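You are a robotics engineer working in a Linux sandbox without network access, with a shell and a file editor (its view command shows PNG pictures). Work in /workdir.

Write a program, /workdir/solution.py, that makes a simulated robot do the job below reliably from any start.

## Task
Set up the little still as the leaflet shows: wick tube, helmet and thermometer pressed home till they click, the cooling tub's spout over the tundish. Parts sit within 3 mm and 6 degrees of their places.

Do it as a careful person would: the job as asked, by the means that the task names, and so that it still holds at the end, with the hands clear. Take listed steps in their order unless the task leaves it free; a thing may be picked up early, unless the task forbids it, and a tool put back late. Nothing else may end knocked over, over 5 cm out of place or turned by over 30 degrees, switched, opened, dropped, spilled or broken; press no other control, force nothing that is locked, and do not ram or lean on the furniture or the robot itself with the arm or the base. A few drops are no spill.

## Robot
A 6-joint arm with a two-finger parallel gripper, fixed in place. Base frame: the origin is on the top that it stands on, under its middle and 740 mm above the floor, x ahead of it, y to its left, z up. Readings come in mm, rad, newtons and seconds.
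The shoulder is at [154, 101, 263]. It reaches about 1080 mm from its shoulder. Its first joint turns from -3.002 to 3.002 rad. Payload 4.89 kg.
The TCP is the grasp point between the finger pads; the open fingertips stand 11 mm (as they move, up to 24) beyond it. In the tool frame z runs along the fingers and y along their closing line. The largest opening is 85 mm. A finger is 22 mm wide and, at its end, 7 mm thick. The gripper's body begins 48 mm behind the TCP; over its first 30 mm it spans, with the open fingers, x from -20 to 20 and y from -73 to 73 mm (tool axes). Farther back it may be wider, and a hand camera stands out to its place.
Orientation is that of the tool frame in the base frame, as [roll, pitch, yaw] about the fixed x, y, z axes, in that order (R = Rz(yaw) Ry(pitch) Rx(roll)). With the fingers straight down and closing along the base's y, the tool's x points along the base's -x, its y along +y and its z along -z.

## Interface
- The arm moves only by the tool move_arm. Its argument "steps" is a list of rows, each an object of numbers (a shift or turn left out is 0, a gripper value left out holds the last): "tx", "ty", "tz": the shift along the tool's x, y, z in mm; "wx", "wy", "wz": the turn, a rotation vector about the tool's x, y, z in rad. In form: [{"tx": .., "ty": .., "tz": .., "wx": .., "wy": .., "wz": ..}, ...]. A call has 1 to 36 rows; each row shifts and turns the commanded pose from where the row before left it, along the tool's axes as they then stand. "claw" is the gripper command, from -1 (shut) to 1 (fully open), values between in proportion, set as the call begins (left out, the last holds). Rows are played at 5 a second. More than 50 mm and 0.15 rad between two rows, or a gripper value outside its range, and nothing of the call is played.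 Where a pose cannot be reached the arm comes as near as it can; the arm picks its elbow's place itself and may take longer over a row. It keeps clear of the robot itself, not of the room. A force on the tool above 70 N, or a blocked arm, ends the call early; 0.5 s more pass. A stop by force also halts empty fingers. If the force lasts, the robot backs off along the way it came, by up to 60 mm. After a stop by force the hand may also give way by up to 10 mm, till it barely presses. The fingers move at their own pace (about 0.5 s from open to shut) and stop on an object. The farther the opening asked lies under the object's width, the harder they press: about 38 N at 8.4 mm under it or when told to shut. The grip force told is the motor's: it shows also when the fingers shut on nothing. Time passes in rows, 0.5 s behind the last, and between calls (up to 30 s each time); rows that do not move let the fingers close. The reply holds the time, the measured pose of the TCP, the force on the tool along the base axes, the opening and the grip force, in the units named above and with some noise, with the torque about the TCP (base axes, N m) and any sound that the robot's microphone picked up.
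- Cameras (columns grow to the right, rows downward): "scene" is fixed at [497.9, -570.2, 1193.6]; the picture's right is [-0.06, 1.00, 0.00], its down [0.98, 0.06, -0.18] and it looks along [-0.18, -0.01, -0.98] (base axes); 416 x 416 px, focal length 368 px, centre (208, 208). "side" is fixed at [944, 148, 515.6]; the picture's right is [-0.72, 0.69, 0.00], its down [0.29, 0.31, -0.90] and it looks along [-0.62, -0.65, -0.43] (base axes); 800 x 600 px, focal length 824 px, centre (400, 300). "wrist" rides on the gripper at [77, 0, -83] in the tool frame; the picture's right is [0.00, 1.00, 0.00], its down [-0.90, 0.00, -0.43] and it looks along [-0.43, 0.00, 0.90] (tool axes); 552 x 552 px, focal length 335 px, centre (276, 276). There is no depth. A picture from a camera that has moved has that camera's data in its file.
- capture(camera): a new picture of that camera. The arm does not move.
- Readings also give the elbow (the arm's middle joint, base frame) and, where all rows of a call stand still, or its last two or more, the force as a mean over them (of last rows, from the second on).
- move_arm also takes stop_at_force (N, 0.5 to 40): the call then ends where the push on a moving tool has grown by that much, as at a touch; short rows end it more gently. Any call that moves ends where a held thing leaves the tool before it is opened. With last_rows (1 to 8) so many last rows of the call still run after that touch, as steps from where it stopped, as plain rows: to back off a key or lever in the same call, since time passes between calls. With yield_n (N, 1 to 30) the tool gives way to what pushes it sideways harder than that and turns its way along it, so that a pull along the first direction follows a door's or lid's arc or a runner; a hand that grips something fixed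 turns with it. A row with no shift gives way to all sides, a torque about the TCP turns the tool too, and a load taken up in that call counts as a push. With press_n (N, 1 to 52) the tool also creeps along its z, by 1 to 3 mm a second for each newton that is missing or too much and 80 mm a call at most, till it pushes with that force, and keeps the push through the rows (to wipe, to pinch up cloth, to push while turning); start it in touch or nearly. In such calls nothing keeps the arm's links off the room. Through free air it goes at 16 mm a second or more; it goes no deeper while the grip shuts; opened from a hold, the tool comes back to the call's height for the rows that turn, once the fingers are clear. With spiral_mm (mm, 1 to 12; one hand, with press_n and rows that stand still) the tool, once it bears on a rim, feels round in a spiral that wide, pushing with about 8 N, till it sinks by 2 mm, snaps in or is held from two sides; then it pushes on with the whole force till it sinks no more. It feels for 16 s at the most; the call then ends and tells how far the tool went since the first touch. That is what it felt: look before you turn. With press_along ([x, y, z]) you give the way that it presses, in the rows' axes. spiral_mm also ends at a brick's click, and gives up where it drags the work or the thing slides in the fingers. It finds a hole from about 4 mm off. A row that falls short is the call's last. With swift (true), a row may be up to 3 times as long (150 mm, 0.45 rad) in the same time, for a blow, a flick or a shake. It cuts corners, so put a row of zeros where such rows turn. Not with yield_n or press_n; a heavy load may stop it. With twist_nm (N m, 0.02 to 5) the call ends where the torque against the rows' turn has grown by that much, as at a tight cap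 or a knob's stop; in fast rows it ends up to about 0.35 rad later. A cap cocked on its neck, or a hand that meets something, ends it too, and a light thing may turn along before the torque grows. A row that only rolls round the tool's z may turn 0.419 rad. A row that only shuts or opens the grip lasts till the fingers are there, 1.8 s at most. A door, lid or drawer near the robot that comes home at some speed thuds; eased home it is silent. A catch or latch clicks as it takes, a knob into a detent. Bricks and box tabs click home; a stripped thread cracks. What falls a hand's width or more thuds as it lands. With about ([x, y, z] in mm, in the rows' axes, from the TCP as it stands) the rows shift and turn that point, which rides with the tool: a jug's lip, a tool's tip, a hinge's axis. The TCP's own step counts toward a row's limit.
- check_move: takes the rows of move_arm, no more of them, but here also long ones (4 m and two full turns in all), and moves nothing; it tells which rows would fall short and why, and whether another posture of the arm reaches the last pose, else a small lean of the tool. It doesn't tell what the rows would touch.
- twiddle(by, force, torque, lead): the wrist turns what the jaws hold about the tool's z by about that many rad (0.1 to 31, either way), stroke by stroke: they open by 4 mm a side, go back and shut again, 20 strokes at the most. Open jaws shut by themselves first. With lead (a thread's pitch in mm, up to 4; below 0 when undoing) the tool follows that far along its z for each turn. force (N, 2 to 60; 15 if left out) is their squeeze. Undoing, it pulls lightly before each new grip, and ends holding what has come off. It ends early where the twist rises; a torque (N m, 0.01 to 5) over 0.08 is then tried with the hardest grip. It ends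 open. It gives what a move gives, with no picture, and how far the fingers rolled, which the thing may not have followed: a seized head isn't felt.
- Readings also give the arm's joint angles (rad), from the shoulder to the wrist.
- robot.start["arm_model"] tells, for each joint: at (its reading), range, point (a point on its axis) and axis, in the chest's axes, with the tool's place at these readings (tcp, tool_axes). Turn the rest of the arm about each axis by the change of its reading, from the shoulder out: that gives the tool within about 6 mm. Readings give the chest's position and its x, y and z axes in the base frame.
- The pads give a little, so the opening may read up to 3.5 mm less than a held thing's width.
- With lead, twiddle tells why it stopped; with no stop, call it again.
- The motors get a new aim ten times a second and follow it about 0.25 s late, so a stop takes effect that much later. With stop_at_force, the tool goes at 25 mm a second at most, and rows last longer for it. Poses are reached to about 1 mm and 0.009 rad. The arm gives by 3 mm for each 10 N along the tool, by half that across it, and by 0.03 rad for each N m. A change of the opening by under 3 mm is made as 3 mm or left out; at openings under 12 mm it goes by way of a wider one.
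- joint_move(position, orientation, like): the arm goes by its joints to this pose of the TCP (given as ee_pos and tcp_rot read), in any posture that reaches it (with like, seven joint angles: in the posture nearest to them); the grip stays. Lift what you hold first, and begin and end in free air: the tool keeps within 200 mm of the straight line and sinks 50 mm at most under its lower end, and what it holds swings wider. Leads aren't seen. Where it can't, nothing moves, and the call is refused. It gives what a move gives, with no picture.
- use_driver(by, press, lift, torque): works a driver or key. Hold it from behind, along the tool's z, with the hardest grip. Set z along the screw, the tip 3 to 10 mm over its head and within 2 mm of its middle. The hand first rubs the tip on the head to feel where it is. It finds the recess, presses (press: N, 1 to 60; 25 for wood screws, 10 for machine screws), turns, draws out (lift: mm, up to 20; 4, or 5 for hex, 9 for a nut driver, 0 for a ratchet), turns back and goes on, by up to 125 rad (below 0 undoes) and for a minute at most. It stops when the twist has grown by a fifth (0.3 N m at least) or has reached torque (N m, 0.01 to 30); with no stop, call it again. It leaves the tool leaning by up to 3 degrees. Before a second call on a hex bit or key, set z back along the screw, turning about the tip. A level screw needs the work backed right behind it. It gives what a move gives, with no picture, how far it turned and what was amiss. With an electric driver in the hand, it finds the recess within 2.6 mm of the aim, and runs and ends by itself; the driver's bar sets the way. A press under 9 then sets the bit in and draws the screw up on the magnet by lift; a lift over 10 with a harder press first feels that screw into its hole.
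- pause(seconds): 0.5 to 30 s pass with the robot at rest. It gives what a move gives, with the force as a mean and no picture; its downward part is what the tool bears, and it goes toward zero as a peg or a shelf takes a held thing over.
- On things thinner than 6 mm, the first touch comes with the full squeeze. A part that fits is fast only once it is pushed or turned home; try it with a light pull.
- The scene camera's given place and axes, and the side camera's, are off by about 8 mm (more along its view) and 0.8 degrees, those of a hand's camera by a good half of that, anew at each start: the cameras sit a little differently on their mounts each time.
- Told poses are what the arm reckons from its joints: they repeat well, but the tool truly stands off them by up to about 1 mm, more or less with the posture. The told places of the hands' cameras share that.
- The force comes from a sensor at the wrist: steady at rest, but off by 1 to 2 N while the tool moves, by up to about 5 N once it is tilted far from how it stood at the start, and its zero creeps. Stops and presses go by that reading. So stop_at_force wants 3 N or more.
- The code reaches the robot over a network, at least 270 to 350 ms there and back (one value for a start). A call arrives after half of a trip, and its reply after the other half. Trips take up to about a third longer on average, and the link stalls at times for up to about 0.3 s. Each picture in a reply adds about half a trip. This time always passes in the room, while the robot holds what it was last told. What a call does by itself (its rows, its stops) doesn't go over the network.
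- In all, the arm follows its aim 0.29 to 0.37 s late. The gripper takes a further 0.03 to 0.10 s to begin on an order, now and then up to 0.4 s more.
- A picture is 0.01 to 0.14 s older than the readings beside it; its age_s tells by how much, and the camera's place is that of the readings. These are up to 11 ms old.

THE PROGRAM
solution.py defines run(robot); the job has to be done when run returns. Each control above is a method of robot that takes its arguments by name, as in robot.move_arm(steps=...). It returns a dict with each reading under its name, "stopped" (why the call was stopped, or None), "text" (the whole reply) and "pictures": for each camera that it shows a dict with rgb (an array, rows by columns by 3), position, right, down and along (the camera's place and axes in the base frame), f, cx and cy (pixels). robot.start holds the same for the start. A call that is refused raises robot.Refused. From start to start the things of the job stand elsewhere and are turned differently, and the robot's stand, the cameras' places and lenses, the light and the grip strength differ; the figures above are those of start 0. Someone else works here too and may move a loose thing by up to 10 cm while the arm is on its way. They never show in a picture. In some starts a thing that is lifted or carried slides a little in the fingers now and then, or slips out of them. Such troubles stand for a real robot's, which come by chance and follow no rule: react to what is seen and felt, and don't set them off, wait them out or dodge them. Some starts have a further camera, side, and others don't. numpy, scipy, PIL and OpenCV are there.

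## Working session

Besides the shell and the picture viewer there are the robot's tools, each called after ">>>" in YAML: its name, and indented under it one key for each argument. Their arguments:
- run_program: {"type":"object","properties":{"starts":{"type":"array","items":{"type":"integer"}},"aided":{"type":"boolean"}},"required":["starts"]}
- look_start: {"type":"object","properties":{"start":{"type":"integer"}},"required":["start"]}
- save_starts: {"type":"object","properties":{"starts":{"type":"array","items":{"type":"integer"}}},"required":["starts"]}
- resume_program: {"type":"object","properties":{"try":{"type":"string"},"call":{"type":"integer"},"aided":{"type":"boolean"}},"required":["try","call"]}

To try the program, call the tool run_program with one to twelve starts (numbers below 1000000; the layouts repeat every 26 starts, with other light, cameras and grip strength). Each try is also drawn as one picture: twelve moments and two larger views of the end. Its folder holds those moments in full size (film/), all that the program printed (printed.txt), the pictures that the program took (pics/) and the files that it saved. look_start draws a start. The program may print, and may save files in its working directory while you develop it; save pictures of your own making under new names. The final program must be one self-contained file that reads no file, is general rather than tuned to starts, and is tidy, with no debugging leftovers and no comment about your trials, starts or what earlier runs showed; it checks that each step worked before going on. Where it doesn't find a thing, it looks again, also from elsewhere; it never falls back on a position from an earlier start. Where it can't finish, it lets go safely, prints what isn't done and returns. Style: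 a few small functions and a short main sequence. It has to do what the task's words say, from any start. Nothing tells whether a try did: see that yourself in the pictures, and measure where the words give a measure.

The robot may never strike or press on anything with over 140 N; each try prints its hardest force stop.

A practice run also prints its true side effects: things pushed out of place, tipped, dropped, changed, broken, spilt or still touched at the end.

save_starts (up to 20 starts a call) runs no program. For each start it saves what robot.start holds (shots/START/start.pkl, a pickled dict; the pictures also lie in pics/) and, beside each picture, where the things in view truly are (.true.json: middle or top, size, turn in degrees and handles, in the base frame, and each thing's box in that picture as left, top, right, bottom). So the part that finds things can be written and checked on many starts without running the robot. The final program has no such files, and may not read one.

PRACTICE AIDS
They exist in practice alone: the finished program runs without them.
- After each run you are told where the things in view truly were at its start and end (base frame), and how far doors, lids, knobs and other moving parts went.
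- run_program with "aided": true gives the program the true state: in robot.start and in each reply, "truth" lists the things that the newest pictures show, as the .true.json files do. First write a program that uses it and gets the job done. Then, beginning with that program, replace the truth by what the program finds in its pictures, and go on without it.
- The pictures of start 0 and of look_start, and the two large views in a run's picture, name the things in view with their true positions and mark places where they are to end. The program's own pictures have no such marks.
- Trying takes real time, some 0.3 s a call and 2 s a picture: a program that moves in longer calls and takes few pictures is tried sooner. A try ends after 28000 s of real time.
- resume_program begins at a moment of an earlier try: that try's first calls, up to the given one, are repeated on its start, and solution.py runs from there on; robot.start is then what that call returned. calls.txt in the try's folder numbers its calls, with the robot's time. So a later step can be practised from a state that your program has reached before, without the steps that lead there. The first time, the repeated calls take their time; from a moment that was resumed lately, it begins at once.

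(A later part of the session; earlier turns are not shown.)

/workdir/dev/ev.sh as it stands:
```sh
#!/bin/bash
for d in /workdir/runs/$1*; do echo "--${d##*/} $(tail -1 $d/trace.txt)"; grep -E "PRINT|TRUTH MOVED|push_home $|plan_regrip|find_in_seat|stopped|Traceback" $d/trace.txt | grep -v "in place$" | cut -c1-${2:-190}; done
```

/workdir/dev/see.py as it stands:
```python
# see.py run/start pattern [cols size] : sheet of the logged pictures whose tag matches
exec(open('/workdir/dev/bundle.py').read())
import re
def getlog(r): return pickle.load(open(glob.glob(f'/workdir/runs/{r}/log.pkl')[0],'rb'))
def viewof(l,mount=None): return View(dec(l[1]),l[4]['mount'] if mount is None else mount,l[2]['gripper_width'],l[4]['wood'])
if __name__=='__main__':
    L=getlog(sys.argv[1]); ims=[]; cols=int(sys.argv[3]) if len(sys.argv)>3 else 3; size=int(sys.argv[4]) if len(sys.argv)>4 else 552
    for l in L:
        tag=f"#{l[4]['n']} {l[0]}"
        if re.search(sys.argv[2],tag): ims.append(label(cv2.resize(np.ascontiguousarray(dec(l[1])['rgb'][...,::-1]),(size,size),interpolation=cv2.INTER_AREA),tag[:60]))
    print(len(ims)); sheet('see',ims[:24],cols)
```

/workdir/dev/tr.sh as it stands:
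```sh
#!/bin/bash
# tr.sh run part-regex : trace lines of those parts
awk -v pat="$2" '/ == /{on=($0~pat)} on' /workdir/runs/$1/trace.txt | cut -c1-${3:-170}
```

>>> run_program:
  starts: [188,191,192,193,194,195,196,197,198,199,200,201]
  aided: true

```text
start 188: the program ran to its end; ended at 1387 s after 591 calls; force stops 0; side effects: none; picture: runs/040_start188/film.png
truly, at the start (base frame, mm): spirit burner middle [294.0, -829.0, 16.0], turned -149.0 degrees; iron trivet middle [431.0, -629.0, 35.0], turned -39.0 degrees; copper boiler middle [254.0, -728.0, 36.0], turned -82.0 degrees; mash sieve middle [425.0, -893.0, 16.0], turned -15.0 degrees; sample flask middle [406.0, -320.0, 22.0], turned -123.0 degrees; enamel tundish middle [465.0, -210.0, 16.0], turned -88.0 degrees; cooling tub middle [419.0, -111.0, 34.0], turned -125.0 degrees; copper worm middle [374.0, -251.0, 42.0], turned -68.0 degrees; swan neck pipe middle [229.0, -201.0, 53.0], turned 90.0 degrees; brass wick tube middle [122.0, -293.0, 10.0], turned 33.0 degrees; copper helmet middle [409.0, -780.0, 35.0], turned 138.0 degrees; still thermometer middle [484.0, -382.0, 12.0], turned 131.0 degrees; leaflet middle [-12.0, -823.0, 133.0], turned 93.0 degrees
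truly, at the end (base frame, mm): spirit burner middle [290.0, -579.0, 32.0], turned 168.0 degrees; iron trivet middle [290.0, -580.0, 51.0], turned -30.0 degrees; copper boiler middle [290.0, -580.0, 116.0], turned -66.0 degrees; mash sieve middle [291.0, -579.0, 149.0], turned -104.0 degrees; sample flask middle [349.0, -420.0, 38.0], turned -92.0 degrees; enamel tundish middle [349.0, -420.0, 62.0], turned -57.0 degrees; cooling tub middle [308.0, -420.0, 126.0], turned 90.0 degrees; copper worm middle [290.0, -419.0, 138.0], turned -95.0 degrees; swan neck pipe middle [290.0, -500.0, 206.0], turned 90.0 degrees; brass wick tube middle [290.0, -579.0, 52.0], turned 107.0 degrees; copper helmet middle [290.0, -580.0, 177.0], turned 143.0 degrees; still thermometer middle [289.0, -580.0, 252.0], turned 101.0 degrees
burner: something has been moved

start 191: the program ran to its end; ended at 1693 s after 735 calls; force stops 0; side effects: none; picture: runs/040_start191/film.png
truly, at the start (base frame, mm): spirit burner middle [446.0, -916.0, 16.0], turned -81.0 degrees; iron trivet middle [352.0, -934.0, 35.0], turned -91.0 degrees; copper boiler middle [322.0, -740.0, 36.0], turned -152.0 degrees; mash sieve middle [462.0, -522.0, 16.0], turned 142.0 degrees; sample flask middle [483.0, -434.0, 22.0], turned -70.0 degrees; enamel tundish middle [420.0, -87.0, 16.0], turned -172.0 degrees; cooling tub middle [486.0, -244.0, 34.0], turned 125.0 degrees; copper worm middle [369.0, -305.0, 42.0], turned 101.0 degrees; swan neck pipe middle [230.0, -201.0, 53.0], turned 90.0 degrees; brass wick tube middle [428.0, -320.0, 10.0], turned -69.0 degrees; copper helmet middle [452.0, -700.0, 35.0], turned -66.0 degrees; still thermometer middle [163.0, -473.0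, 12.0], turned -169.0 degrees
truly, at the end (base frame, mm): spirit burner middle [290.0, -579.0, 32.0], turned 8.0 degrees; iron trivet middle [290.0, -579.0, 51.0], turned -30.0 degrees; copper boiler middle [290.0, -578.0, 116.0], turned -153.0 degrees; mash sieve middle [291.0, -578.0, 149.0], turned 110.0 degrees; sample flask middle [351.0, -419.0, 38.0], turned -172.0 degrees; enamel tundish middle [351.0, -420.0, 62.0], turned 144.0 degrees; cooling tub middle [307.0, -419.0, 126.0], turned 90.0 degrees; copper worm middle [291.0, -418.0, 138.0], turned 86.0 degrees; swan neck pipe middle [290.0, -499.0, 206.0], turned 90.0 degrees; brass wick tube middle [290.0, -579.0, 52.0], turned -90.0 degrees; copper helmet middle [290.0, -578.0, 177.0], turned -61.0 degrees; still thermometer middle [290.0, -578.0, 252.0], turned -154.0 degrees
trivet: something is in the fingers' way
swan neck: it slipped out of the fingers

start 192: the program ran to its end; ended at 1617 s after 642 calls; force stops 0; side effects: none; picture: runs/040_start192/film.png
truly, at the start (base frame, mm): spirit burner middle [425.0, -457.0, 16.0], turned 50.0 degrees; iron trivet middle [390.0, -630.0, 35.0], turned -102.0 degrees; copper boiler middle [263.0, -935.0, 36.0], turned 15.0 degrees; mash sieve middle [420.0, -343.0, 16.0], turned 139.0 degrees; sample flask middle [403.0, -530.0, 22.0], turned -106.0 degrees; enamel tundish middle [400.0, -129.0, 16.0], turned 58.0 degrees; cooling tub middle [384.0, -261.0, 34.0], turned -84.0 degrees; copper worm middle [-1.0, -382.0, 42.0], turned 22.0 degrees; swan neck pipe middle [179.0, -201.0, 53.0], turned 90.0 degrees; brass wick tube middle [283.0, -186.0, 8.0], turned -88.0 degrees; copper helmet middle [451.0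, -837.0, 35.0], turned -54.0 degrees; still thermometer middle [375.0, -45.0, 12.0], turned -67.0 degrees
truly, at the end (base frame, mm): spirit burner middle [240.0, -580.0, 32.0], turned 34.0 degrees; iron trivet middle [240.0, -580.0, 51.0], turned -30.0 degrees; copper boiler middle [240.0, -581.0, 116.0], turned -75.0 degrees; mash sieve middle [241.0, -580.0, 149.0], turned 64.0 degrees; sample flask middle [300.0, -420.0, 38.0], turned -137.0 degrees; enamel tundish middle [300.0, -420.0, 62.0], turned 29.0 degrees; cooling tub middle [256.0, -421.0, 126.0], turned 90.0 degrees; copper worm middle [239.0, -420.0, 138.0], turned 51.0 degrees; swan neck pipe middle [240.0, -501.0, 206.0], turned 91.0 degrees; brass wick tube middle [240.0, -580.0, 52.0], turned -44.0 degrees; copper helmet middle [240.0, -581.0, 177.0], turned -141.0 degrees; still thermometer middle [241.0, -581.0, 252.0], turned -112.0 degrees

start 193: the program ran to its end; ended at 1432 s after 594 calls; force stops 0; side effects: none; picture: runs/040_start193/film.png
truly, at the start (base frame, mm): spirit burner middle [490.0, -362.0, 16.0], turned 132.0 degrees; iron trivet middle [256.0, -673.0, 35.0], turned 152.0 degrees; copper boiler middle [412.0, -693.0, 36.0], turned 110.0 degrees; mash sieve middle [438.0, -582.0, 16.0], turned -69.0 degrees; sample flask middle [478.0, -249.0, 22.0], turned -67.0 degrees; enamel tundish middle [126.0, -401.0, 16.0], turned 69.0 degrees; cooling tub middle [407.0, -142.0, 34.0], turned 68.0 degrees; copper worm middle [417.0, -14.0, 42.0], turned 21.0 degrees; swan neck pipe middle [228.0, -100.0, 53.0], turned 90.0 degrees; brass wick tube middle [380.0, -218.0, 10.0], turned -103.0 degrees; copper helmet middle [475.0, -806.0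, 35.0], turned 172.0 degrees; still thermometer middle [407.0, -420.0, 12.0], turned -104.0 degrees; leaflet middle [40.0, -658.0, 133.0], turned 87.0 degrees
truly, at the end (base frame, mm): spirit burner middle [288.0, -478.0, 32.0], turned 117.0 degrees; iron trivet middle [289.0, -478.0, 51.0], turned -150.0 degrees; copper boiler middle [288.0, -477.0, 116.0], turned 118.0 degrees; mash sieve middle [288.0, -478.0, 149.0], turned -68.0 degrees; sample flask middle [349.0, -318.0, 38.0], turned -82.0 degrees; enamel tundish middle [349.0, -318.0, 62.0], turned 174.0 degrees; cooling tub middle [305.0, -319.0, 126.0], turned 90.0 degrees; copper worm middle [288.0, -318.0, 138.0], turned -28.0 degrees; swan neck pipe middle [288.0, -398.0, 206.0], turned 90.0 degrees; brass wick tube middle [288.0, -478.0, 52.0], turned -85.0 degrees; copper helmet middle [288.0, -477.0, 177.0], turned 172.0 degrees; still thermometer middle [288.0, -477.0, 252.0], turned -165.0 degrees
boiler: it slipped out of the fingers

start 194: the program ran to its end; ended at 1541 s after 637 calls; force stops 0; side effects: none; picture: runs/040_start194/film.png
truly, at the start (base frame, mm): spirit burner middle [338.0, -748.0, 16.0], turned -44.0 degrees; iron trivet middle [252.0, -856.0, 35.0], turned -80.0 degrees; copper boiler middle [461.0, -668.0, 36.0], turned -118.0 degrees; mash sieve middle [158.0, -444.0, 16.0], turned -18.0 degrees; sample flask middle [479.0, -409.0, 22.0], turned -160.0 degrees; enamel tundish middle [170.0, -325.0, 16.0], turned 64.0 degrees; cooling tub middle [425.0, -167.0, 34.0], turned -55.0 degrees; copper worm middle [391.0, -322.0, 42.0], turned -75.0 degrees; swan neck pipe middle [230.0, -201.0, 53.0], turned 90.0 degrees; brass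 wick tube middle [145.0, -385.0, 10.0], turned -8.0 degrees; copper helmet middle [399.0, -837.0, 35.0], turned -84.0 degrees; still thermometer middle [479.0, -272.0, 12.0], turned 162.0 degrees; leaflet middle [59.0, -749.0, 133.0], turned 94.0 degrees
truly, at the end (base frame, mm): spirit burner middle [290.0, -580.0, 32.0], turned -43.0 degrees; iron trivet middle [290.0, -580.0, 51.0], turned -150.0 degrees; copper boiler middle [290.0, -579.0, 116.0], turned -118.0 degrees; mash sieve middle [291.0, -580.0, 149.0], turned -3.0 degrees; sample flask middle [351.0, -420.0, 38.0], turned 156.0 degrees; enamel tundish middle [351.0, -420.0, 62.0], turned 78.0 degrees; cooling tub middle [307.0, -419.0, 126.0], turned 90.0 degrees; copper worm middle [290.0, -419.0, 138.0], turned -74.0 degrees; swan neck pipe middle [290.0, -500.0, 206.0], turned 90.0 degrees; brass wick tube middle [290.0, -580.0, 52.0], turned -6.0 degrees; copper helmet middle [290.0, -579.0, 177.0], turned -33.0 degrees; still thermometer middle [289.0, -579.0, 252.0], turned 131.0 degrees
helmet: it slipped out of the fingers
tub: it does not sit right

start 195: the program ran to its end; ended at 2500 s after 899 calls; force stops 0; side effects: none; picture: runs/040_start195/film.png
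truly, at the start (base frame, mm): spirit burner middle [384.0, -796.0, 16.0], turned -179.0 degrees; iron trivet middle [235.0, -930.0, 35.0], turned 37.0 degrees; copper boiler middle [269.0, -749.0, 36.0], turned 137.0 degrees; mash sieve middle [415.0, -523.0, 16.0], turned -98.0 degrees; sample flask middle [436.0, -617.0, 22.0], turned 126.0 degrees; enamel tundish middle [160.0, -463.0, 16.0], turned -78.0 degrees; cooling tub middle [-16.0, -549.0, 34.0], turned -104.0 degrees; copper worm middle [409.0, -429.0, 42.0], turned 51.0 degrees; swan neck pipe middle [179.0, -251.0, 53.0], turned 90.0 degrees; brass wick tube middle [140.0, -631.0, 10.0], turned -44.0 degrees; copper helmet middle [351.0, -931.0, 35.0], turned -88.0 degrees; still thermometer middle [367.0, -625.0, 12.0], turned -3.0 degrees
truly, at the end (base frame, mm): spirit burner middle [240.0, -630.0, 32.0], turned -27.0 degrees; iron trivet middle [240.0, -630.0, 51.0], turned -30.0 degrees; copper boiler middle [240.0, -629.0, 116.0], turned 138.0 degrees; mash sieve middle [240.0, -629.0, 149.0], turned -99.0 degrees; sample flask middle [299.0, -470.0, 38.0], turned 35.0 degrees; enamel tundish middle [299.0, -470.0, 62.0], turned -79.0 degrees; cooling tub middle [257.0, -470.0, 126.0], turned 90.0 degrees; copper worm middle [239.0, -470.0, 138.0], turned 23.0 degrees; swan neck pipe middle [240.0, -550.0, 206.0], turned 90.0 degrees; brass wick tube middle [240.0, -630.0, 52.0], turned -49.0 degrees; copper helmet middle [240.0, -629.0, 177.0], turned 2.0 degrees; still thermometer middle [240.0, -629.0, 252.0], turned -19.0 degrees
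burner: something has been moved
wick tube: it slipped out of the fingers
wick tube: it slipped out of the fingers

start 196: the program ran to its end; ended at 1726 s after 708 calls; force stops 0; side effects: none; picture: runs/040_start196/film.png
truly, at the start (base frame, mm): spirit burner middle [387.0, -760.0, 16.0], turned 61.0 degrees; iron trivet middle [383.0, -885.0, 35.0], turned 31.0 degrees; copper boiler middle [393.0, -609.0, 36.0], turned -100.0 degrees; mash sieve middle [515.0, -753.0, 16.0], turned -175.0 degrees; sample flask middle [431.0, -280.0, 22.0], turned 83.0 degrees; enamel tundish middle [279.0, -245.0, 16.0], turned 118.0 degrees; cooling tub middle [404.0, -176.0, 34.0], turned -165.0 degrees; copper worm middle [383.0, 22.0, 20.0], turned -97.0 degrees; swan neck pipe middle [229.0, -101.0, 53.0], turned 90.0 degrees; brass wick tube middle [201.0, -371.0, 10.0], turned 0.0 degrees; copper helmet middle [261.0, -650.0, 35.0], turned -72.0 degrees; still thermometer middle [308.0, -68.0, 20.0], turned 64.0 degrees
truly, at the end (base frame, mm): spirit burner middle [290.0, -480.0, 32.0], turned 76.0 degrees; iron trivet middle [290.0, -480.0, 51.0], turned -30.0 degrees; copper boiler middle [290.0, -480.0, 116.0], turned -114.0 degrees; mash sieve middle [291.0, -479.0, 149.0], turned -173.0 degrees; sample flask middle [349.0, -321.0, 38.0], turned 170.0 degrees; enamel tundish middle [349.0, -321.0, 62.0], turned 29.0 degrees; cooling tub middle [307.0, -320.0, 126.0], turned 89.0 degrees; copper worm middle [290.0, -320.0, 138.0], turned 67.0 degrees; swan neck pipe middle [289.0, -401.0, 206.0], turned 90.0 degrees; brass wick tube middle [290.0, -480.0, 52.0], turned -59.0 degrees; copper helmet middle [290.0, -480.0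, 177.0], turned -71.0 degrees; still thermometer middle [290.0, -480.0, 252.0], turned -25.0 degrees
tub: something has been moved
worm: it is not where it was

start 197: the program ran to its end; ended at 1362 s after 576 calls; force stops 0; side effects: none; picture: runs/040_start197/film.png
truly, at the start (base frame, mm): spirit burner middle [433.0, -821.0, 16.0], turned -150.0 degrees; iron trivet middle [181.0, -1010.0, 35.0], turned 119.0 degrees; copper boiler middle [243.0, -805.0, 36.0], turned 114.0 degrees; mash sieve middle [427.0, -537.0, 16.0], turned -48.0 degrees; sample flask middle [425.0, -618.0, 22.0], turned 38.0 degrees; enamel tundish middle [396.0, -147.0, 16.0], turned 70.0 degrees; cooling tub middle [404.0, -361.0, 34.0], turned -91.0 degrees; copper worm middle [313.0, -370.0, 42.0], turned 25.0 degrees; swan neck pipe middle [180.0, -251.0, 53.0], turned 90.0 degrees; brass wick tube middle [328.0, -179.0, 10.0], turned -94.0 degrees; copper helmet middle [313.0, -977.0, 35.0], turned -51.0 degrees; still thermometer middle [394.0, -221.0, 12.0], turned 159.0 degrees
truly, at the end (base frame, mm): spirit burner middle [240.0, -629.0, 32.0], turned -165.0 degrees; iron trivet middle [240.0, -630.0, 51.0], turned -150.0 degrees; copper boiler middle [240.0, -629.0, 116.0], turned 115.0 degrees; mash sieve middle [239.0, -629.0, 149.0], turned -62.0 degrees; sample flask middle [300.0, -470.0, 38.0], turned 38.0 degrees; enamel tundish middle [300.0, -470.0, 62.0], turned 40.0 degrees; cooling tub middle [258.0, -470.0, 126.0], turned 90.0 degrees; copper worm middle [241.0, -470.0, 138.0], turned 23.0 degrees; swan neck pipe middle [240.0, -550.0, 206.0], turned 89.0 degrees; brass wick tube middle [240.0, -629.0, 52.0], turned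 -121.0 degrees; copper helmet middle [240.0, -629.0, 177.0], turned -112.0 degrees; still thermometer middle [239.0, -630.0, 252.0], turned 128.0 degrees

start 198: the program ran to its end; ended at 1291 s after 556 calls; force stops 0; side effects: none; picture: runs/040_start198/film.png
truly, at the start (base frame, mm): spirit burner middle [309.0, -818.0, 16.0], turned -147.0 degrees; iron trivet middle [365.0, -925.0, 35.0], turned 5.0 degrees; copper boiler middle [154.0, -797.0, 36.0], turned 1.0 degrees; mash sieve middle [379.0, -426.0, 16.0], turned 87.0 degrees; sample flask middle [370.0, -332.0, 22.0], turned -63.0 degrees; enamel tundish middle [263.0, -314.0, 24.0], turned -83.0 degrees; cooling tub middle [384.0, -202.0, 34.0], turned -165.0 degrees; copper worm middle [54.0, -383.0, 42.0], turned 144.0 degrees; swan neck pipe middle [180.0, -251.0, 53.0], turned 90.0 degrees; brass wick tube middle [419.0, -282.0, 10.0], turned -180.0 degrees; copper helmet middle [426.0, -611.0, 35.0], turned 134.0 degrees; still thermometer middle [406.0, -504.0, 12.0], turned 167.0 degrees
truly, at the end (base frame, mm): spirit burner middle [240.0, -631.0, 32.0], turned -88.0 degrees; iron trivet middle [240.0, -630.0, 51.0], turned -30.0 degrees; copper boiler middle [240.0, -630.0, 116.0], turned 16.0 degrees; mash sieve middle [240.0, -630.0, 149.0], turned 59.0 degrees; sample flask middle [300.0, -471.0, 38.0], turned -81.0 degrees; enamel tundish middle [300.0, -471.0, 62.0], turned -99.0 degrees; cooling tub middle [258.0, -470.0, 126.0], turned 90.0 degrees; copper worm middle [241.0, -470.0, 138.0], turned 166.0 degrees; swan neck pipe middle [241.0, -551.0, 206.0], turned 90.0 degrees; brass wick tube middle [240.0, -631.0, 52.0], turned 135.0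 degrees; copper helmet middle [240.0, -630.0, 177.0], turned 128.0 degrees; still thermometer middle [240.0, -630.0, 252.0], turned 152.0 degrees

start 199: the program ran to its end; ended at 1737 s after 678 calls; force stops 0; side effects: none; picture: runs/040_start199/film.png
truly, at the start (base frame, mm): spirit burner middle [449.0, -615.0, 16.0], turned -27.0 degrees; iron trivet middle [278.0, -673.0, 35.0], turned 14.0 degrees; copper boiler middle [453.0, -372.0, 36.0], turned 53.0 degrees; mash sieve middle [436.0, -506.0, 16.0], turned -135.0 degrees; sample flask middle [331.0, -216.0, 22.0], turned -73.0 degrees; enamel tundish middle [377.0, 16.0, 16.0], turned -146.0 degrees; cooling tub middle [411.0, -179.0, 34.0], turned -2.0 degrees; copper worm middle [122.0, -262.0, 42.0], turned 106.0 degrees; swan neck pipe middle [228.0, -100.0, 53.0], turned 90.0 degrees; brass wick tube middle [388.0, -93.0, 10.0], turned 164.0 degrees; copper helmet middle [288.0, -865.0, 35.0], turned -94.0 degrees; still thermometer middle [167.0, -411.0, 12.0], turned 11.0 degrees
truly, at the end (base frame, mm): spirit burner middle [289.0, -479.0, 32.0], turned -27.0 degrees; iron trivet middle [289.0, -479.0, 51.0], turned -150.0 degrees; copper boiler middle [289.0, -479.0, 116.0], turned 23.0 degrees; mash sieve middle [290.0, -478.0, 149.0], turned -150.0 degrees; sample flask middle [349.0, -319.0, 38.0], turned -74.0 degrees; enamel tundish middle [349.0, -319.0, 62.0], turned -176.0 degrees; cooling tub middle [305.0, -319.0, 126.0], turned 90.0 degrees; copper worm middle [288.0, -319.0, 138.0], turned 164.0 degrees; swan neck pipe middle [288.0, -400.0, 206.0], turned 91.0 degrees; brass wick tube middle [289.0, -479.0, 52.0], turned -175.0 degrees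; copper helmet middle [289.0, -479.0, 177.0], turned -94.0 degrees; still thermometer middle [289.0, -479.0, 252.0], turned 27.0 degrees
wick tube: something has been moved

start 200: the program ran to its end; ended at 1387 s after 565 calls; force stops 0; side effects: none; picture: runs/040_start200/film.png
truly, at the start (base frame, mm): spirit burner middle [205.0, -754.0, 16.0], turned -99.0 degrees; iron trivet middle [256.0, -896.0, 35.0], turned -108.0 degrees; copper boiler middle [465.0, -508.0, 36.0], turned 86.0 degrees; mash sieve middle [373.0, -937.0, 16.0], turned 128.0 degrees; sample flask middle [170.0, -560.0, 22.0], turned -167.0 degrees; enamel tundish middle [371.0, -77.0, 16.0], turned -112.0 degrees; cooling tub middle [468.0, -158.0, 34.0], turned -172.0 degrees; copper worm middle [459.0, -338.0, 42.0], turned -172.0 degrees; swan neck pipe middle [228.0, -250.0, 53.0], turned 90.0 degrees; brass wick tube middle [113.0, -389.0, 10.0], turned -136.0 degrees; copper helmet middle [441.0, -787.0, 35.0], turned 161.0 degrees; still thermometer middle [209.0, -647.0, 12.0], turned -3.0 degrees
truly, at the end (base frame, mm): spirit burner middle [288.0, -629.0, 32.0], turned -99.0 degrees; iron trivet middle [288.0, -628.0, 51.0], turned 90.0 degrees; copper boiler middle [288.0, -627.0, 116.0], turned 70.0 degrees; mash sieve middle [288.0, -627.0, 149.0], turned 158.0 degrees; sample flask middle [349.0, -469.0, 38.0], turned 147.0 degrees; enamel tundish middle [350.0, -469.0, 62.0], turned -112.0 degrees; cooling tub middle [307.0, -468.0, 126.0], turned 89.0 degrees; copper worm middle [290.0, -468.0, 138.0], turned 167.0 degrees; swan neck pipe middle [289.0, -548.0, 206.0], turned 89.0 degrees; brass wick tube middle [288.0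, -629.0, 52.0], turned -120.0 degrees; copper helmet middle [288.0, -627.0, 177.0], turned 152.0 degrees; still thermometer middle [288.0, -627.0, 252.0], turned 11.0 degrees

start 201: the program ran to its end; ended at 1437 s after 566 calls; force stops 0; side effects: none; picture: runs/040_start201/film.png
truly, at the start (base frame, mm): spirit burner middle [12.0, 561.0, 16.0], turned 148.0 degrees; iron trivet middle [147.0, 940.0, 35.0], turned 174.0 degrees; copper boiler middle [196.0, 797.0, 36.0], turned 61.0 degrees; mash sieve middle [-6.0, 671.0, 16.0], turned 84.0 degrees; sample flask middle [69.0, 293.0, 22.0], turned 120.0 degrees; enamel tundish middle [259.0, 576.0, 16.0], turned 172.0 degrees; cooling tub middle [4.0, 394.0, 34.0], turned -142.0 degrees; copper worm middle [-34.0, 290.0, 42.0], turned -28.0 degrees; swan neck pipe middle [220.0, 251.0, 53.0], turned -90.0 degrees; brass wick tube middle [268.0, 473.0, 10.0], turned -170.0 degrees; copper helmet middle [70.0, 816.0, 35.0], turned 57.0 degrees; still thermometer middle [176.0, 231.0, 20.0], turned -76.0 degrees
truly, at the end (base frame, mm): spirit burner middle [160.0, 630.0, 32.0], turned 133.0 degrees; iron trivet middle [160.0, 630.0, 51.0], turned 30.0 degrees; copper boiler middle [160.0, 628.0, 116.0], turned 61.0 degrees; mash sieve middle [160.0, 628.0, 149.0], turned 68.0 degrees; sample flask middle [100.0, 471.0, 38.0], turned 179.0 degrees; enamel tundish middle [100.0, 471.0, 62.0], turned 33.0 degrees; cooling tub middle [143.0, 471.0, 126.0], turned -90.0 degrees; copper worm middle [161.0, 469.0, 138.0], turned 7.0 degrees; swan neck pipe middle [161.0, 549.0, 207.0], turned -89.0 degrees; brass wick tube middle [160.0, 630.0, 52.0], turned -154.0 degrees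; copper helmet middle [160.0, 628.0, 177.0], turned 57.0 degrees; still thermometer middle [160.0, 628.0, 252.0], turned -150.0 degrees
```

```bash
cd /workdir; export OMP_NUM_THREADS=1 OPENBLAS_NUM_THREADS=1; dev/ev.sh 040 200; python dev/table.py '040*'
```

```text
--040_start188 #591 END 1386.7 448.33064159
#59    TRUTH MOVED burner [294.0, -829.0, 16.0] [211.0, -854.0, 16.0] 0
#59 PRINT burner: something has been moved
--040_start191 #735 END 1693.1 411.706824467
#176   push_home 
#189 PRINT trivet: something is in the fingers' way
#192    TRUTH MOVED trivet [352.0, -934.0, 35.0] [298.0, -942.0, 35.0] 0
#601    MOVE swan neck:follow<shift<take<move_home [] wrist_force: [0.2, -0.9, 1.6] | gripper_width: 0.0 | stopped in row 4: the held thing left the tool
#601 PRINT swan neck: it slipped out of the fingers
--040_start192 #642 END 1616.9 502.134271691
#102   plan_regrip cost 18.0 lean 29/16 to [  98.6 -449.9   30.6] tilt 49 106s
--040_start193 #594 END 1432.1 328.336288414
#184    MOVE boiler:carry<hover<put<move_home ['stop_at_force'] wrist_force: [0.5, 0.0, 0.3] | gripper_width: 0.0 | stopped in row 4: the held thing left the tool
#184 PRINT boiler: it slipped out of the fingers
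#188    TRUTH MOVED boiler [412.0, -692.0, 36.0] [407.0, -687.0, 36.0] 0
--040_start194 #637 END 1541.3 292.201111296
#258    MOVE helmet:carry<hover<put<move_home ['stop_at_force'] wrist_force: [0.0, -0.5, -0.6] | gripper_width: 0.0 | stopped in row 3: the held thing left the tool
#258 PRINT helmet: it slipped out of the fingers
#262    TRUTH MOVED helmet [347.0, -743.0, 53.0] [343.0, -727.0, 35.0] 0
#464 PRINT tub: it does not sit right
--040_start195 #899 END 2499.8 909.370786559
#48    TRUTH MOVED burner [384.0, -796.0, 16.0] [325.0, -833.0, 16.0] 0
#48 PRINT burner: something has been moved
#126    MOVE wick tube:carry<hover<put<move_home ['stop_at_force'] wrist_force: [0.8, 1.0, -0.6] | gripper_width: 0.0 | stopped in row 11: the held thing left the tool
#126 PRINT wick tube: it slipped out of the fingers
#130    TRUTH MOVED tube [194.0, -573.0, 40.0] [256.0, -562.0, 24.0] 90
#134   find_in_seat wick tube none 11s
#172   plan_regrip cost 17.2 lean 30/11 to [  95.9 -618.8   26.6] tilt 49 96s
#230    MOVE wick tube:carry<hover<put<move_home ['stop_at_force'] wrist_force: [0.8, 1.0, 0.1] | gripper_width: 0.0 | stopped in row 14: the held thing left the tool
#230 PRINT wick tube: it slipped out of the fingers
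#235    TRUTH MOVED tube [100.0, -609.0, 9.0] [161.0, -660.0, 8.0] 90
#260   plan_regrip None
#279   plan_regrip None
#329   plan_regrip cost 20.4 lean 15/15 to [  81.  -400.1   30. ] tilt 90 25s
#362   plan_regrip cost 26.1 lean 30/13 to [  84.3 -406.    31. ] tilt 57 41s
--040_start196 #708 END 1725.5 441.899370546
#388    TRUTH MOVED tub [404.0, -176.0, 34.0] [425.0, -232.0, 34.0] 0
#388 PRINT tub: something has been moved
#459   plan_regrip cost 3.6 lean 15/15 to [ 445.8 -172.8   34.3] tilt 90
#469 PRINT worm: it is not where it was
#500   plan_regrip cost 7.7 lean 21/15 to [ 444.5 -172.8   39.2] tilt 90
--040_start197 #576 END 1361.8 251.449807867
--040_start198 #556 END 1290.5 236.984029212
--040_start199 #678 END 1736.4 577.322685782
#87    TRUTH MOVED tube [388.0, -93.0, 10.0] [500.0, -104.0, 8.0] 90
#87 PRINT wick tube: something has been moved
#122   plan_regrip cost 11.5 lean 14/26 to [ 424.7 -276.1   27.9] tilt 49 89s
--040_start200 #565 END 1386.4 370.346675744
--040_start201 #566 END 1437.0 346.527537089
              burner        tube      trivet      boiler       sieve      helmet     thermom        pipe        worm         tub       flask     tundish
040_188   1.4 -1.0    1.4 -1.0    0.4 -1.0    0.4 -1.0    1.4 -2.0    0.4 -1.0    0.4  0.0    1.1 -1.0    1.4 -1.0    0.4 -2.2    0.4  0.0    0.4  0.0  
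040_191   1.4 -0.0    1.4 -0.0    1.4 -0.0    2.4 -0.0    2.4 -1.0    2.4 -0.0    2.4 -0.0    2.1 -0.0    2.4 -1.0    1.4 -0.2    1.4 -1.0    0.4 -1.0t2
040_192   0.4 -1.0    0.4 -1.0    0.4 -1.0   -0.6 -1.0    0.4 -2.0   -0.6 -1.0   -0.6 -2.0t1  0.1 -1.0    0.4 -0.0   -0.6 -0.2    0.4 -1.0    0.4 -1.0t1
040_193   1.4 -0.0    1.4 -0.0    1.4 -1.0    2.4 -0.0    1.4 -0.0    2.4 -0.0    2.4 -0.0t1  2.1 -0.0    1.4 -0.0    0.4 -0.2    1.4 -1.0    1.4 -1.0t1
040_194   0.4 -0.0    0.4 -0.0    0.4 -0.0    1.4 -0.0    0.4 -1.0    1.4 -0.0    1.4  1.0t1  1.1 -0.0    1.4  0.0    1.4 -0.2    0.4 -1.0    0.4 -1.0t1
040_195   0.4 -1.0    0.4 -1.0    0.4 -1.0    1.4 -1.0    1.4 -1.0    1.4 -1.0    1.4 -1.0t1  1.1 -1.0    0.4 -0.0    0.4 -1.2    0.4 -0.0    0.4 -0.0t1
040_196   0.4 -1.0    0.4 -1.0    0.4 -1.0    0.4 -1.0    1.4 -2.0    0.4 -1.0    0.4 -1.0t1  0.1 -0.0    0.4 -1.0    0.4 -1.2   -0.6 -0.0   -0.6 -0.0  
040_197   1.4 -0.0    1.4 -0.0    0.4 -0.0    1.4 -0.0    1.4  1.0    1.4 -0.0    0.4  1.0    1.1 -0.0    0.4 -1.0    0.4 -1.2    0.4 -0.0    0.4 -0.0  
040_198  -0.6 -0.0   -0.6 -0.0    0.4 -0.0    0.4 -0.0    0.4 -0.0    0.4 -0.0    0.4 -0.0    0.1 -1.0    0.4 -1.0    0.4 -1.2   -0.6 -0.0   -0.6 -0.0  
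040_199   0.4 -1.0    0.4 -1.0    0.4 -1.0    0.4 -1.0    1.4 -2.0    0.4 -1.0    0.4 -1.0t1  0.1 -0.0    0.4 -0.0    0.4 -0.2    0.4 -1.0    0.4 -1.0  
040_200   0.4 -0.0    0.4 -0.0    1.4 -0.0    2.4 -0.0    2.4 -0.0    2.4 -0.0    2.4 -0.0    2.1 -1.0    1.4 -2.0    1.4 -2.2    0.4 -1.0    0.4 -2.0t1
040_201   0.4 -0.0    0.4 -0.0    0.4 -0.0    2.4 -0.0    2.4 -0.0    2.4 -0.0    2.4 -0.0t1  2.1  1.0    1.4  1.0t3 -0.6 -0.2   -0.6 -0.0   -0.6 -0.0  
median    0.4 -0.0    0.4 -0.0    0.4 -0.5    1.4 -0.0    1.4 -1.0    1.4 -0.0    0.9 -0.0    1.1 -0.0    0.9 -0.5    0.4 -0.7    0.4 -0.5    0.4 -0.5  
```

```bash
cd /workdir && dev/tr.sh 040_start191 'wick|swan' 200 | cut -c1-210; dev/tr.sh 040_start194 'tub$|tub ' 200 | grep -v wick | tail -45
```

```text
#99 == wick tube 325.2 try 0 err [ 1.2  0.8 -0.5] tilt 0.0/0
#99   plan_move cost 10.4 w 16 lift 14 lean 0/0 at [ 429.2 -319.2   32.6] 26s
#107   locate 0.74 moved [-0.6 -0.4  0. ] err [ 0.6  0.5 -0.5] tilt 0.0/0
#113   locate 0.75 moved [-0.1 -0.   0. ] err [ 0.5  0.4 -0.5] tilt 0.0/0
#119   locate 0.62 moved [-0.6  1.   0. ] err [-0.   0.4 -0.5] tilt 0.0/0
#120   take width 16.0 F [-0.6 -0.5  0.8]
#125   carry True calls 5 20s
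#126   held_pose 0.53->0.56 d 0.1 a 0.0 err [-0.   1.  -0.3] tilt 0.2/0
#126   sighted burner [-0.3 -0. ] + [ 0.1 -0. ]
#131   lower True [ 0.2 -0.3  1.4] F [-1.2 -0.8  1.9]
#144   press clicked False sank [ 0.2 -1.  -4.5] calls 13 F [ 0.3  4.7 55.1]
#152   seat True [-0.8  0.5 -2.7] F [ 0.3 -1.8  3.6]
#169    MOVE wick tube:follow<shift<press<push_home<move_home [] wrist_force: [-1.0, 5.9, 37.8] | gripper_width: 0.0 | heard: snap
#169   press clicked True sank [ 0.1 -0.2 -1.3] calls 8 F [-1.8  6.7 36.6]
#176   push_home 
#179   misfit wick tube 0.34 score 0.80 crown [-0.9  0.5  0.3] err [ 0.1  0.7 -0.2] tilt 0.4/0
#179   sighted wick tube [0. 0.] + [ 0.  -0.1]
#179 PRINT wick tube: in place
#583 == swan neck 1327.2 try 0 err [ 0.8  0.4 -0.7] tilt 0.0/0 yaw 0.0
#583   plan_move cost 2.7 w 8.8 lift 35 lean 15/15 at [ 230.8 -220.7   95. ]
#588   locate 0.81 moved [-0.3 -0.5  0. ] err [ 0.6 -0.1 -0.7] tilt 0.0/0 yaw -0.0
#594   locate 0.88 moved [-0. -0.  0.] err [ 0.5 -0.1 -0.7] tilt 0.0/0 yaw 0.0
#600   locate 0.73 moved [-0.6  0.6  0. ] err [ 0.4  0.4 -0.7] tilt 0.0/0 yaw -0.3
#601    MOVE swan neck:follow<shift<take<move_home [] wrist_force: [0.2, -0.9, 1.6] | gripper_width: 0.0 | stopped in row 4: the held thing left the tool
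#601   take TROUBLE it slipped out of the fingers
#601 PRINT swan neck: it slipped out of the fingers
#603   let_go 
#610   identify found [('swan neck', 0.64)] missing []
#610   find_nearby swan neck err [ 0.8 -0.1 -0.7] tilt 0.0/0 yaw 0.1 8s
#610   search swan neck err [ 0.8 -0.1 -0.7] tilt 0.0/0 yaw 0.1 8s
#614   misfit worm 0.58 score 0.35 crown [0.8 1.6 0.7] err [ 0.1 -0.   0.8] tilt 0.8/0
#622   misfit tundish 0.43 score 0.69 crown [-0.6  0.2  0.4] err [ 0.2  1.5 -0. ] tilt 1.7/2
#622   recheck 
#630   jogged 0.69 -> 0.69 tilt 0 -> 0 at [ 230.8 -201.1   52.3]
#630   study swan neck err [ 0.8 -0.1 -0.7] tilt 0.0/0 yaw 0.1 12s
#630 == swan neck 1461.1 try 1 err [ 0.8 -0.1 -0.7] tilt 0.0/0 yaw 0.1
#630   plan_move cost 7.7 w 8.8 lift 35 lean 4/4 at [ 230.9 -236.5   94.7]
#634   locate 0.88 moved [ 0.2 -0.9  0. ] err [ 0.9 -1.  -0.7] tilt 0.0/0 yaw 0.2
#640   locate 0.77 moved [-0.3 -0.2  0. ] err [ 0.6 -1.2 -0.7] tilt 0.0/0 yaw 0.2
#646   locate 0.85 moved [ 0.7 -0.2  0. ] err [ 1.1 -1.4 -0.7] tilt 0.0/1 yaw 0.4
#647   take width 8.8 F [ 0.6 -1.2  0.5]
#653   carry True calls 6 33s
#654   held_pose 0.40->0.62 d 1.6 a 1.5 err [ 0.7 -0.3 -0.2] tilt 1.2/1 yaw -0.3
#654   sighted helmet [0.4 0.1] + [0. 0.]
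#659   lower True [-0.  -0.4 -0.9] F [-0.7 -0.1  2.9]
#661   press clicked False sank [ 0.  -0.3 -0.1] calls 2 F [-1.1  2.1 11.5]
#665   seat True [-0.2  0.1 -1. ] F [-1.3 -2.1  4. ]
#670   misfit swan neck 0.38 score 0.61 crown [0.5 1.  1.8] err [0.4 0.2 1.8] tilt 0.6/0 yaw -0.1
#670   sighted swan neck [0. 0.] + [-0.1 -0.4]
#670 PRINT swan neck: in place
#412 == tub 963.2 try 0 err [ 0.6  1.4 -0. ] tilt 0.0/0 yaw 0.1
#412   plan_move cost 1.2 w 58 lift 14 lean 0/0 at [ 439.4 -155.9   63.1]
#417   locate 0.52 moved [-0.  0.  0.] err [ 0.6  1.4 -0. ] tilt 0.0/0 yaw 0.2
#423   locate 0.51 moved [-0.1 -0.1  0. ] err [ 0.5  1.3 -0. ] tilt 0.0/0 yaw 0.1
#429   locate 0.50 moved [-0.2  0.4  0. ] err [ 0.3  0.7 -0. ] tilt 0.0/0 yaw 0.1
#430   take width 57.9 F [ 0.2  0.1 -1.9]
#445   carry True calls 15 68s 26s
#446   held_pose 0.40->0.42 d 0.2 a 0.2 err [-1.3 -0.   0. ] tilt 0.6/1 yaw -0.4
#446   sighted base board [0.  0.1] + [-0.1 -0.1]
#451   lower True [-0.3 -0.5 -0.3] F [-0.1 -0.3  2. ]
#453   press clicked False sank [ 0.  -0.4 -0.1] calls 2 F [-1.   2.3 13.7]
#459   seat True [-1.   0.1 -0.2] F [-0.8 -0.3  1.4]
#464   misfit tub 1.35 score 0.57 crown [ 0.2  0.8 -0.3] err [-0.1 -0.8 -0.5] tilt 0.6/0 yaw -5.4
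#464 PRINT tub: it does not sit right
#465   let_go 
#476   find_nearby tub err [-0.1 -0.8 -0.5] tilt 0.6/0 yaw -5.4
#483   misfit tundish 0.27 score 0.69 crown [ 0.8 -0.2  0.6] err [0.  0.9 0.1] tilt 0.9/1
#483   recheck 
#489   jogged 0.51 -> 0.51 tilt 1 -> 1 at [ 307.3 -418.2  125.5]
#489   study tub err [ 0.3  0.8 -0.5] tilt 0.6/0 yaw -0.9 13s
#489 == tub 1173.5 try 1 err [ 0.3  0.8 -0.5] tilt 0.6/0 yaw -0.9
#493   misfit tub 0.40 score 0.49 crown [0.7 0.9 0.1] err [ 0.4  1.  -0.1] tilt 0.8/0 yaw 0.6
#493   sighted tub [0. 0.] + [-0.1 -0. ]
#493 PRINT tub: in place
```

```bash
cd /workdir && dev/tr.sh 040_start195 'wick' 190 | sed -n 1,200p | grep -v "locate\|sighted" | cut -c1-200
```

```text
#105 == wick tube 349.8 try 0 err [-0.4 -0.3 -0.5] tilt 0.0/0
#105   plan_move cost 8.8 w 16 lift 14 lean 0/0 at [ 139.6 -631.3   32.6] 22s
#123   take width 15.9 F [ 0.4  0.4 -0.9]
#126    MOVE wick tube:carry<hover<put<move_home ['stop_at_force'] wrist_force: [0.8, 1.0, -0.6] | gripper_width: 0.0 | stopped in row 11: the held thing left the tool
#126   carry TROUBLE it slipped out of the fingers
#126   put TROUBLE it slipped out of the fingers
#126 PRINT wick tube: it slipped out of the fingers
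#128   let_go 
#130    TRUTH MOVED tube [194.0, -573.0, 40.0] [256.0, -562.0, 24.0] 90
#134   jogged 0.06 -> 0.29 tilt 0 -> 27 at [ 238.5 -634.5   38.9] 10s
#134   find_in_seat wick tube none 11s
#141   jogged 0.36 -> 0.36 tilt 0 -> 0 at [ 229.4 -641.8   25.5]
#141   identify found [] missing ['wick tube']
#141   jogged 0.36 -> 0.36 tilt 0 -> 0 at [ 229.4 -641.8   25.5]
#141   identify found [] missing ['wick tube']
#141   jogged 0.36 -> 0.36 tilt 0 -> 0 at [ 229.4 -641.8   25.5]
#141   identify found [] missing ['wick tube']
#152   jogged 0.42 -> 0.42 tilt 90 -> 90 at [ 255.  -562.    24.2]
#152   identify found [('wick tube', 0.42)] missing []
#152   find_nearby wick tube err [-1.   0.   0.2] tilt 89.8/90 33s
#152   search wick tube err [-1.   0.   0.2] tilt 89.8/90 44s
#159   misfit burner 0.11 score 0.70 crown [-0.   0.3  0.1] err [-0.4  0.5 -0.4] tilt 0.1/0
#159   recheck 
#172   jogged 0.46 -> 0.46 tilt 90 -> 90 at [ 255.  -561.9   24.5]
#172   study wick tube err [-1.   0.1  0.5] tilt 89.5/90
#172 == wick tube 584.0 try 1 err [-1.   0.1  0.5] tilt 89.5/90
#172   plan_move None
#172   plan_regrip cost 17.2 lean 30/11 to [  95.9 -618.8   26.6] tilt 49 96s
#190   take width 15.9 F [ 0.5  0.4 -0.9]
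#196   carry True calls 6 16s
#199   set_down 
#210   jogged 0.69 -> 0.69 tilt 48 -> 48 at [  99.6 -609.2    9. ]
#210   study wick tube err [-0.4 -0.2 -0. ] tilt 48.1/47 10s
#210 == wick tube 709.8 try 2 err [-0.4 -0.2 -0. ] tilt 48.1/47
#210   plan_move cost 15.9 w 16 lift 14 lean 33/15 at [ 104.8 -597.7   28.2] 26s
#229   take width 15.1 F [0.2 0.8 0.5]
#230    MOVE wick tube:carry<hover<put<move_home ['stop_at_force'] wrist_force: [0.8, 1.0, 0.1] | gripper_width: 0.0 | stopped in row 14: the held thing left the tool
#230   carry TROUBLE it slipped out of the fingers
#230   put TROUBLE it slipped out of the fingers
#230 PRINT wick tube: it slipped out of the fingers
#232   let_go 
#235    TRUTH MOVED tube [100.0, -609.0, 9.0] [161.0, -660.0, 8.0] 90
#239   jogged 0.36 -> 0.36 tilt 0 -> 0 at [ 220.3 -627.    25.5]
#239   identify found [] missing ['wick tube']
#239   jogged 0.43 -> 0.43 tilt 49 -> 49 at [ 222.3 -624.    24.5]
#239   identify found [] missing ['wick tube']
#239   jogged 0.43 -> 0.43 tilt 49 -> 49 at [ 222.3 -624.    24.5]
#239   identify found [] missing ['wick tube']
#245   jogged 0.35 -> 0.35 tilt 90 -> 90 at [ 160.7 -659.7    8.4]
#245   identify found [('wick tube', 0.35)] missing []
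#245   find_nearby wick tube err [-0.3  0.3  0.4] tilt 89.7/90 28s
#245   search wick tube err [-0.3  0.3  0.4] tilt 89.7/90 28s
#252   misfit burner 0.13 score 0.68 crown [0.1 0.4 0.2] err [-0.3  0.5 -0.3] tilt 0.3/0
#252   recheck 
#260   jogged 0.38 -> 0.38 tilt 90 -> 90 at [ 160.7 -659.5    8.5]
#260   study wick tube err [-0.3  0.5  0.5] tilt 89.8/90
#260 == wick tube 885.0 try 3 err [-0.3  0.5  0.5] tilt 89.8/90
#260   plan_move None
#260   plan_regrip None
#266   push_free  78s
#279   jogged 0.36 -> 0.36 tilt 90 -> 90 at [ 160.7 -659.7    8.7]
#279   study wick tube err [-0.3  0.3  0.7] tilt 89.6/90
#279 == wick tube 978.0 try 4 err [-0.3  0.3  0.7] tilt 89.6/90
#279   plan_regrip None
#286   push_free  84s
#297   jogged 0.34 -> 0.47 tilt 0 -> 13 at [ 258.  -634.5   24.1]
#297   identify found [] missing ['wick tube']
#297   jogged 0.34 -> 0.47 tilt 0 -> 13 at [ 258.  -634.5   24.1]
#297   identify found [] missing ['wick tube']
#297   jogged 0.34 -> 0.47 tilt 0 -> 13 at [ 258.  -634.5   24.1]
#297   identify found [] missing ['wick tube']
#310   identify found [] missing ['wick tube']
#317   jogged 0.38 -> 0.38 tilt 90 -> 90 at [ 160.4 -632.1    8.3]
#317   identify found [('wick tube', 0.38)] missing []
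#317   find_nearby wick tube err [-0.6 -0.1  0.3] tilt 89.6/90 29s
#317   search wick tube err [-0.6 -0.1  0.3] tilt 89.6/90 32s
#329   jogged 0.41 -> 0.41 tilt 89 -> 89 at [ 160.4 -632.2    8.3]
#329   study wick tube err [-0.6 -0.2  0.3] tilt 89.1/90 39s
#329 == wick tube 1191.4 try 5 err [-0.6 -0.2  0.3] tilt 89.1/90
#329   plan_move None
#329   plan_regrip cost 20.4 lean 15/15 to [  81.  -400.1   30. ] tilt 90 25s
#347   take width 18.8 F [ 0.1 -0.5  0.2]
#352   carry True calls 5 16s
#355   set_down 
#362   jogged 0.46 -> 0.46 tilt 90 -> 90 at [  80.9 -400.2    8.2]
#362   study wick tube err [-0.1 -0.2  0.2] tilt 90.3/90 9s
#362 == wick tube 1291.8 try 6 err [-0.1 -0.2  0.2] tilt 90.3/90
#362   plan_move None
#362   plan_regrip cost 26.1 lean 30/13 to [  84.3 -406.    31. ] tilt 57 41s
#381   take width 15.7 F [-0.4  0.6  0.4]
#385   carry True calls 4 8s
#388   set_down 
#398   jogged 0.69 -> 0.69 tilt 48 -> 48 at [  82.3 -403.2    9.4]
#398   study wick tube err [-0.7 -0.2  0.4] tilt 47.6/46
#398 == wick tube 1406.2 try 7 err [-0.7 -0.2  0.4] tilt 47.6/46
#398   plan_move cost 17.9 w 16 lift 14 lean 18/30 at [  91.3 -394.1   29.5] 9s
#416   take width 15.7 F [-0.2  0.8  0.6]
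#424   jogged 0.16 -> 0.51 tilt 36 -> 35 at [ 101.5 -589.8   30.1]
#424   jogged 0.17 -> 0.51 tilt 36 -> 36 at [ 101.5 -589.8   30.1]
#424   held_pose (transit) 0.16->0.51 d 3.1 a 20.0 err [-1.5  0.2 -0.9] tilt 35.5/37
#424   carry False calls 8 25s 9s
#428   carry True calls 4 14s
#429   held_pose 0.17->0.44 d 1.0 a 0.2 err [-1.4 -0.2  0.4] tilt 0.1/2
#434   lower True [0.7 0.1 1.9] F [-0.7 -0.2  1. ]
#439    MOVE wick tube:follow<shift<press<seat<put<move_home [] wrist_force: [-0.6, 5.5, 23.4] | gripper_width: 15.7 | heard: snap
#439   press clicked True sank [-0.4  0.1 -1.7] calls 5 F [-0.4  4.7 22.1]
#444   seat True [0.3 0.1 0.2] F [-0.4  0.5  5. ]
#449   misfit wick tube 0.27 score 0.71 crown [0.8 0.  0.3] err [ 0.2  0.6 -0.2] tilt 1.0/0
#449 PRINT wick tube: in place
```

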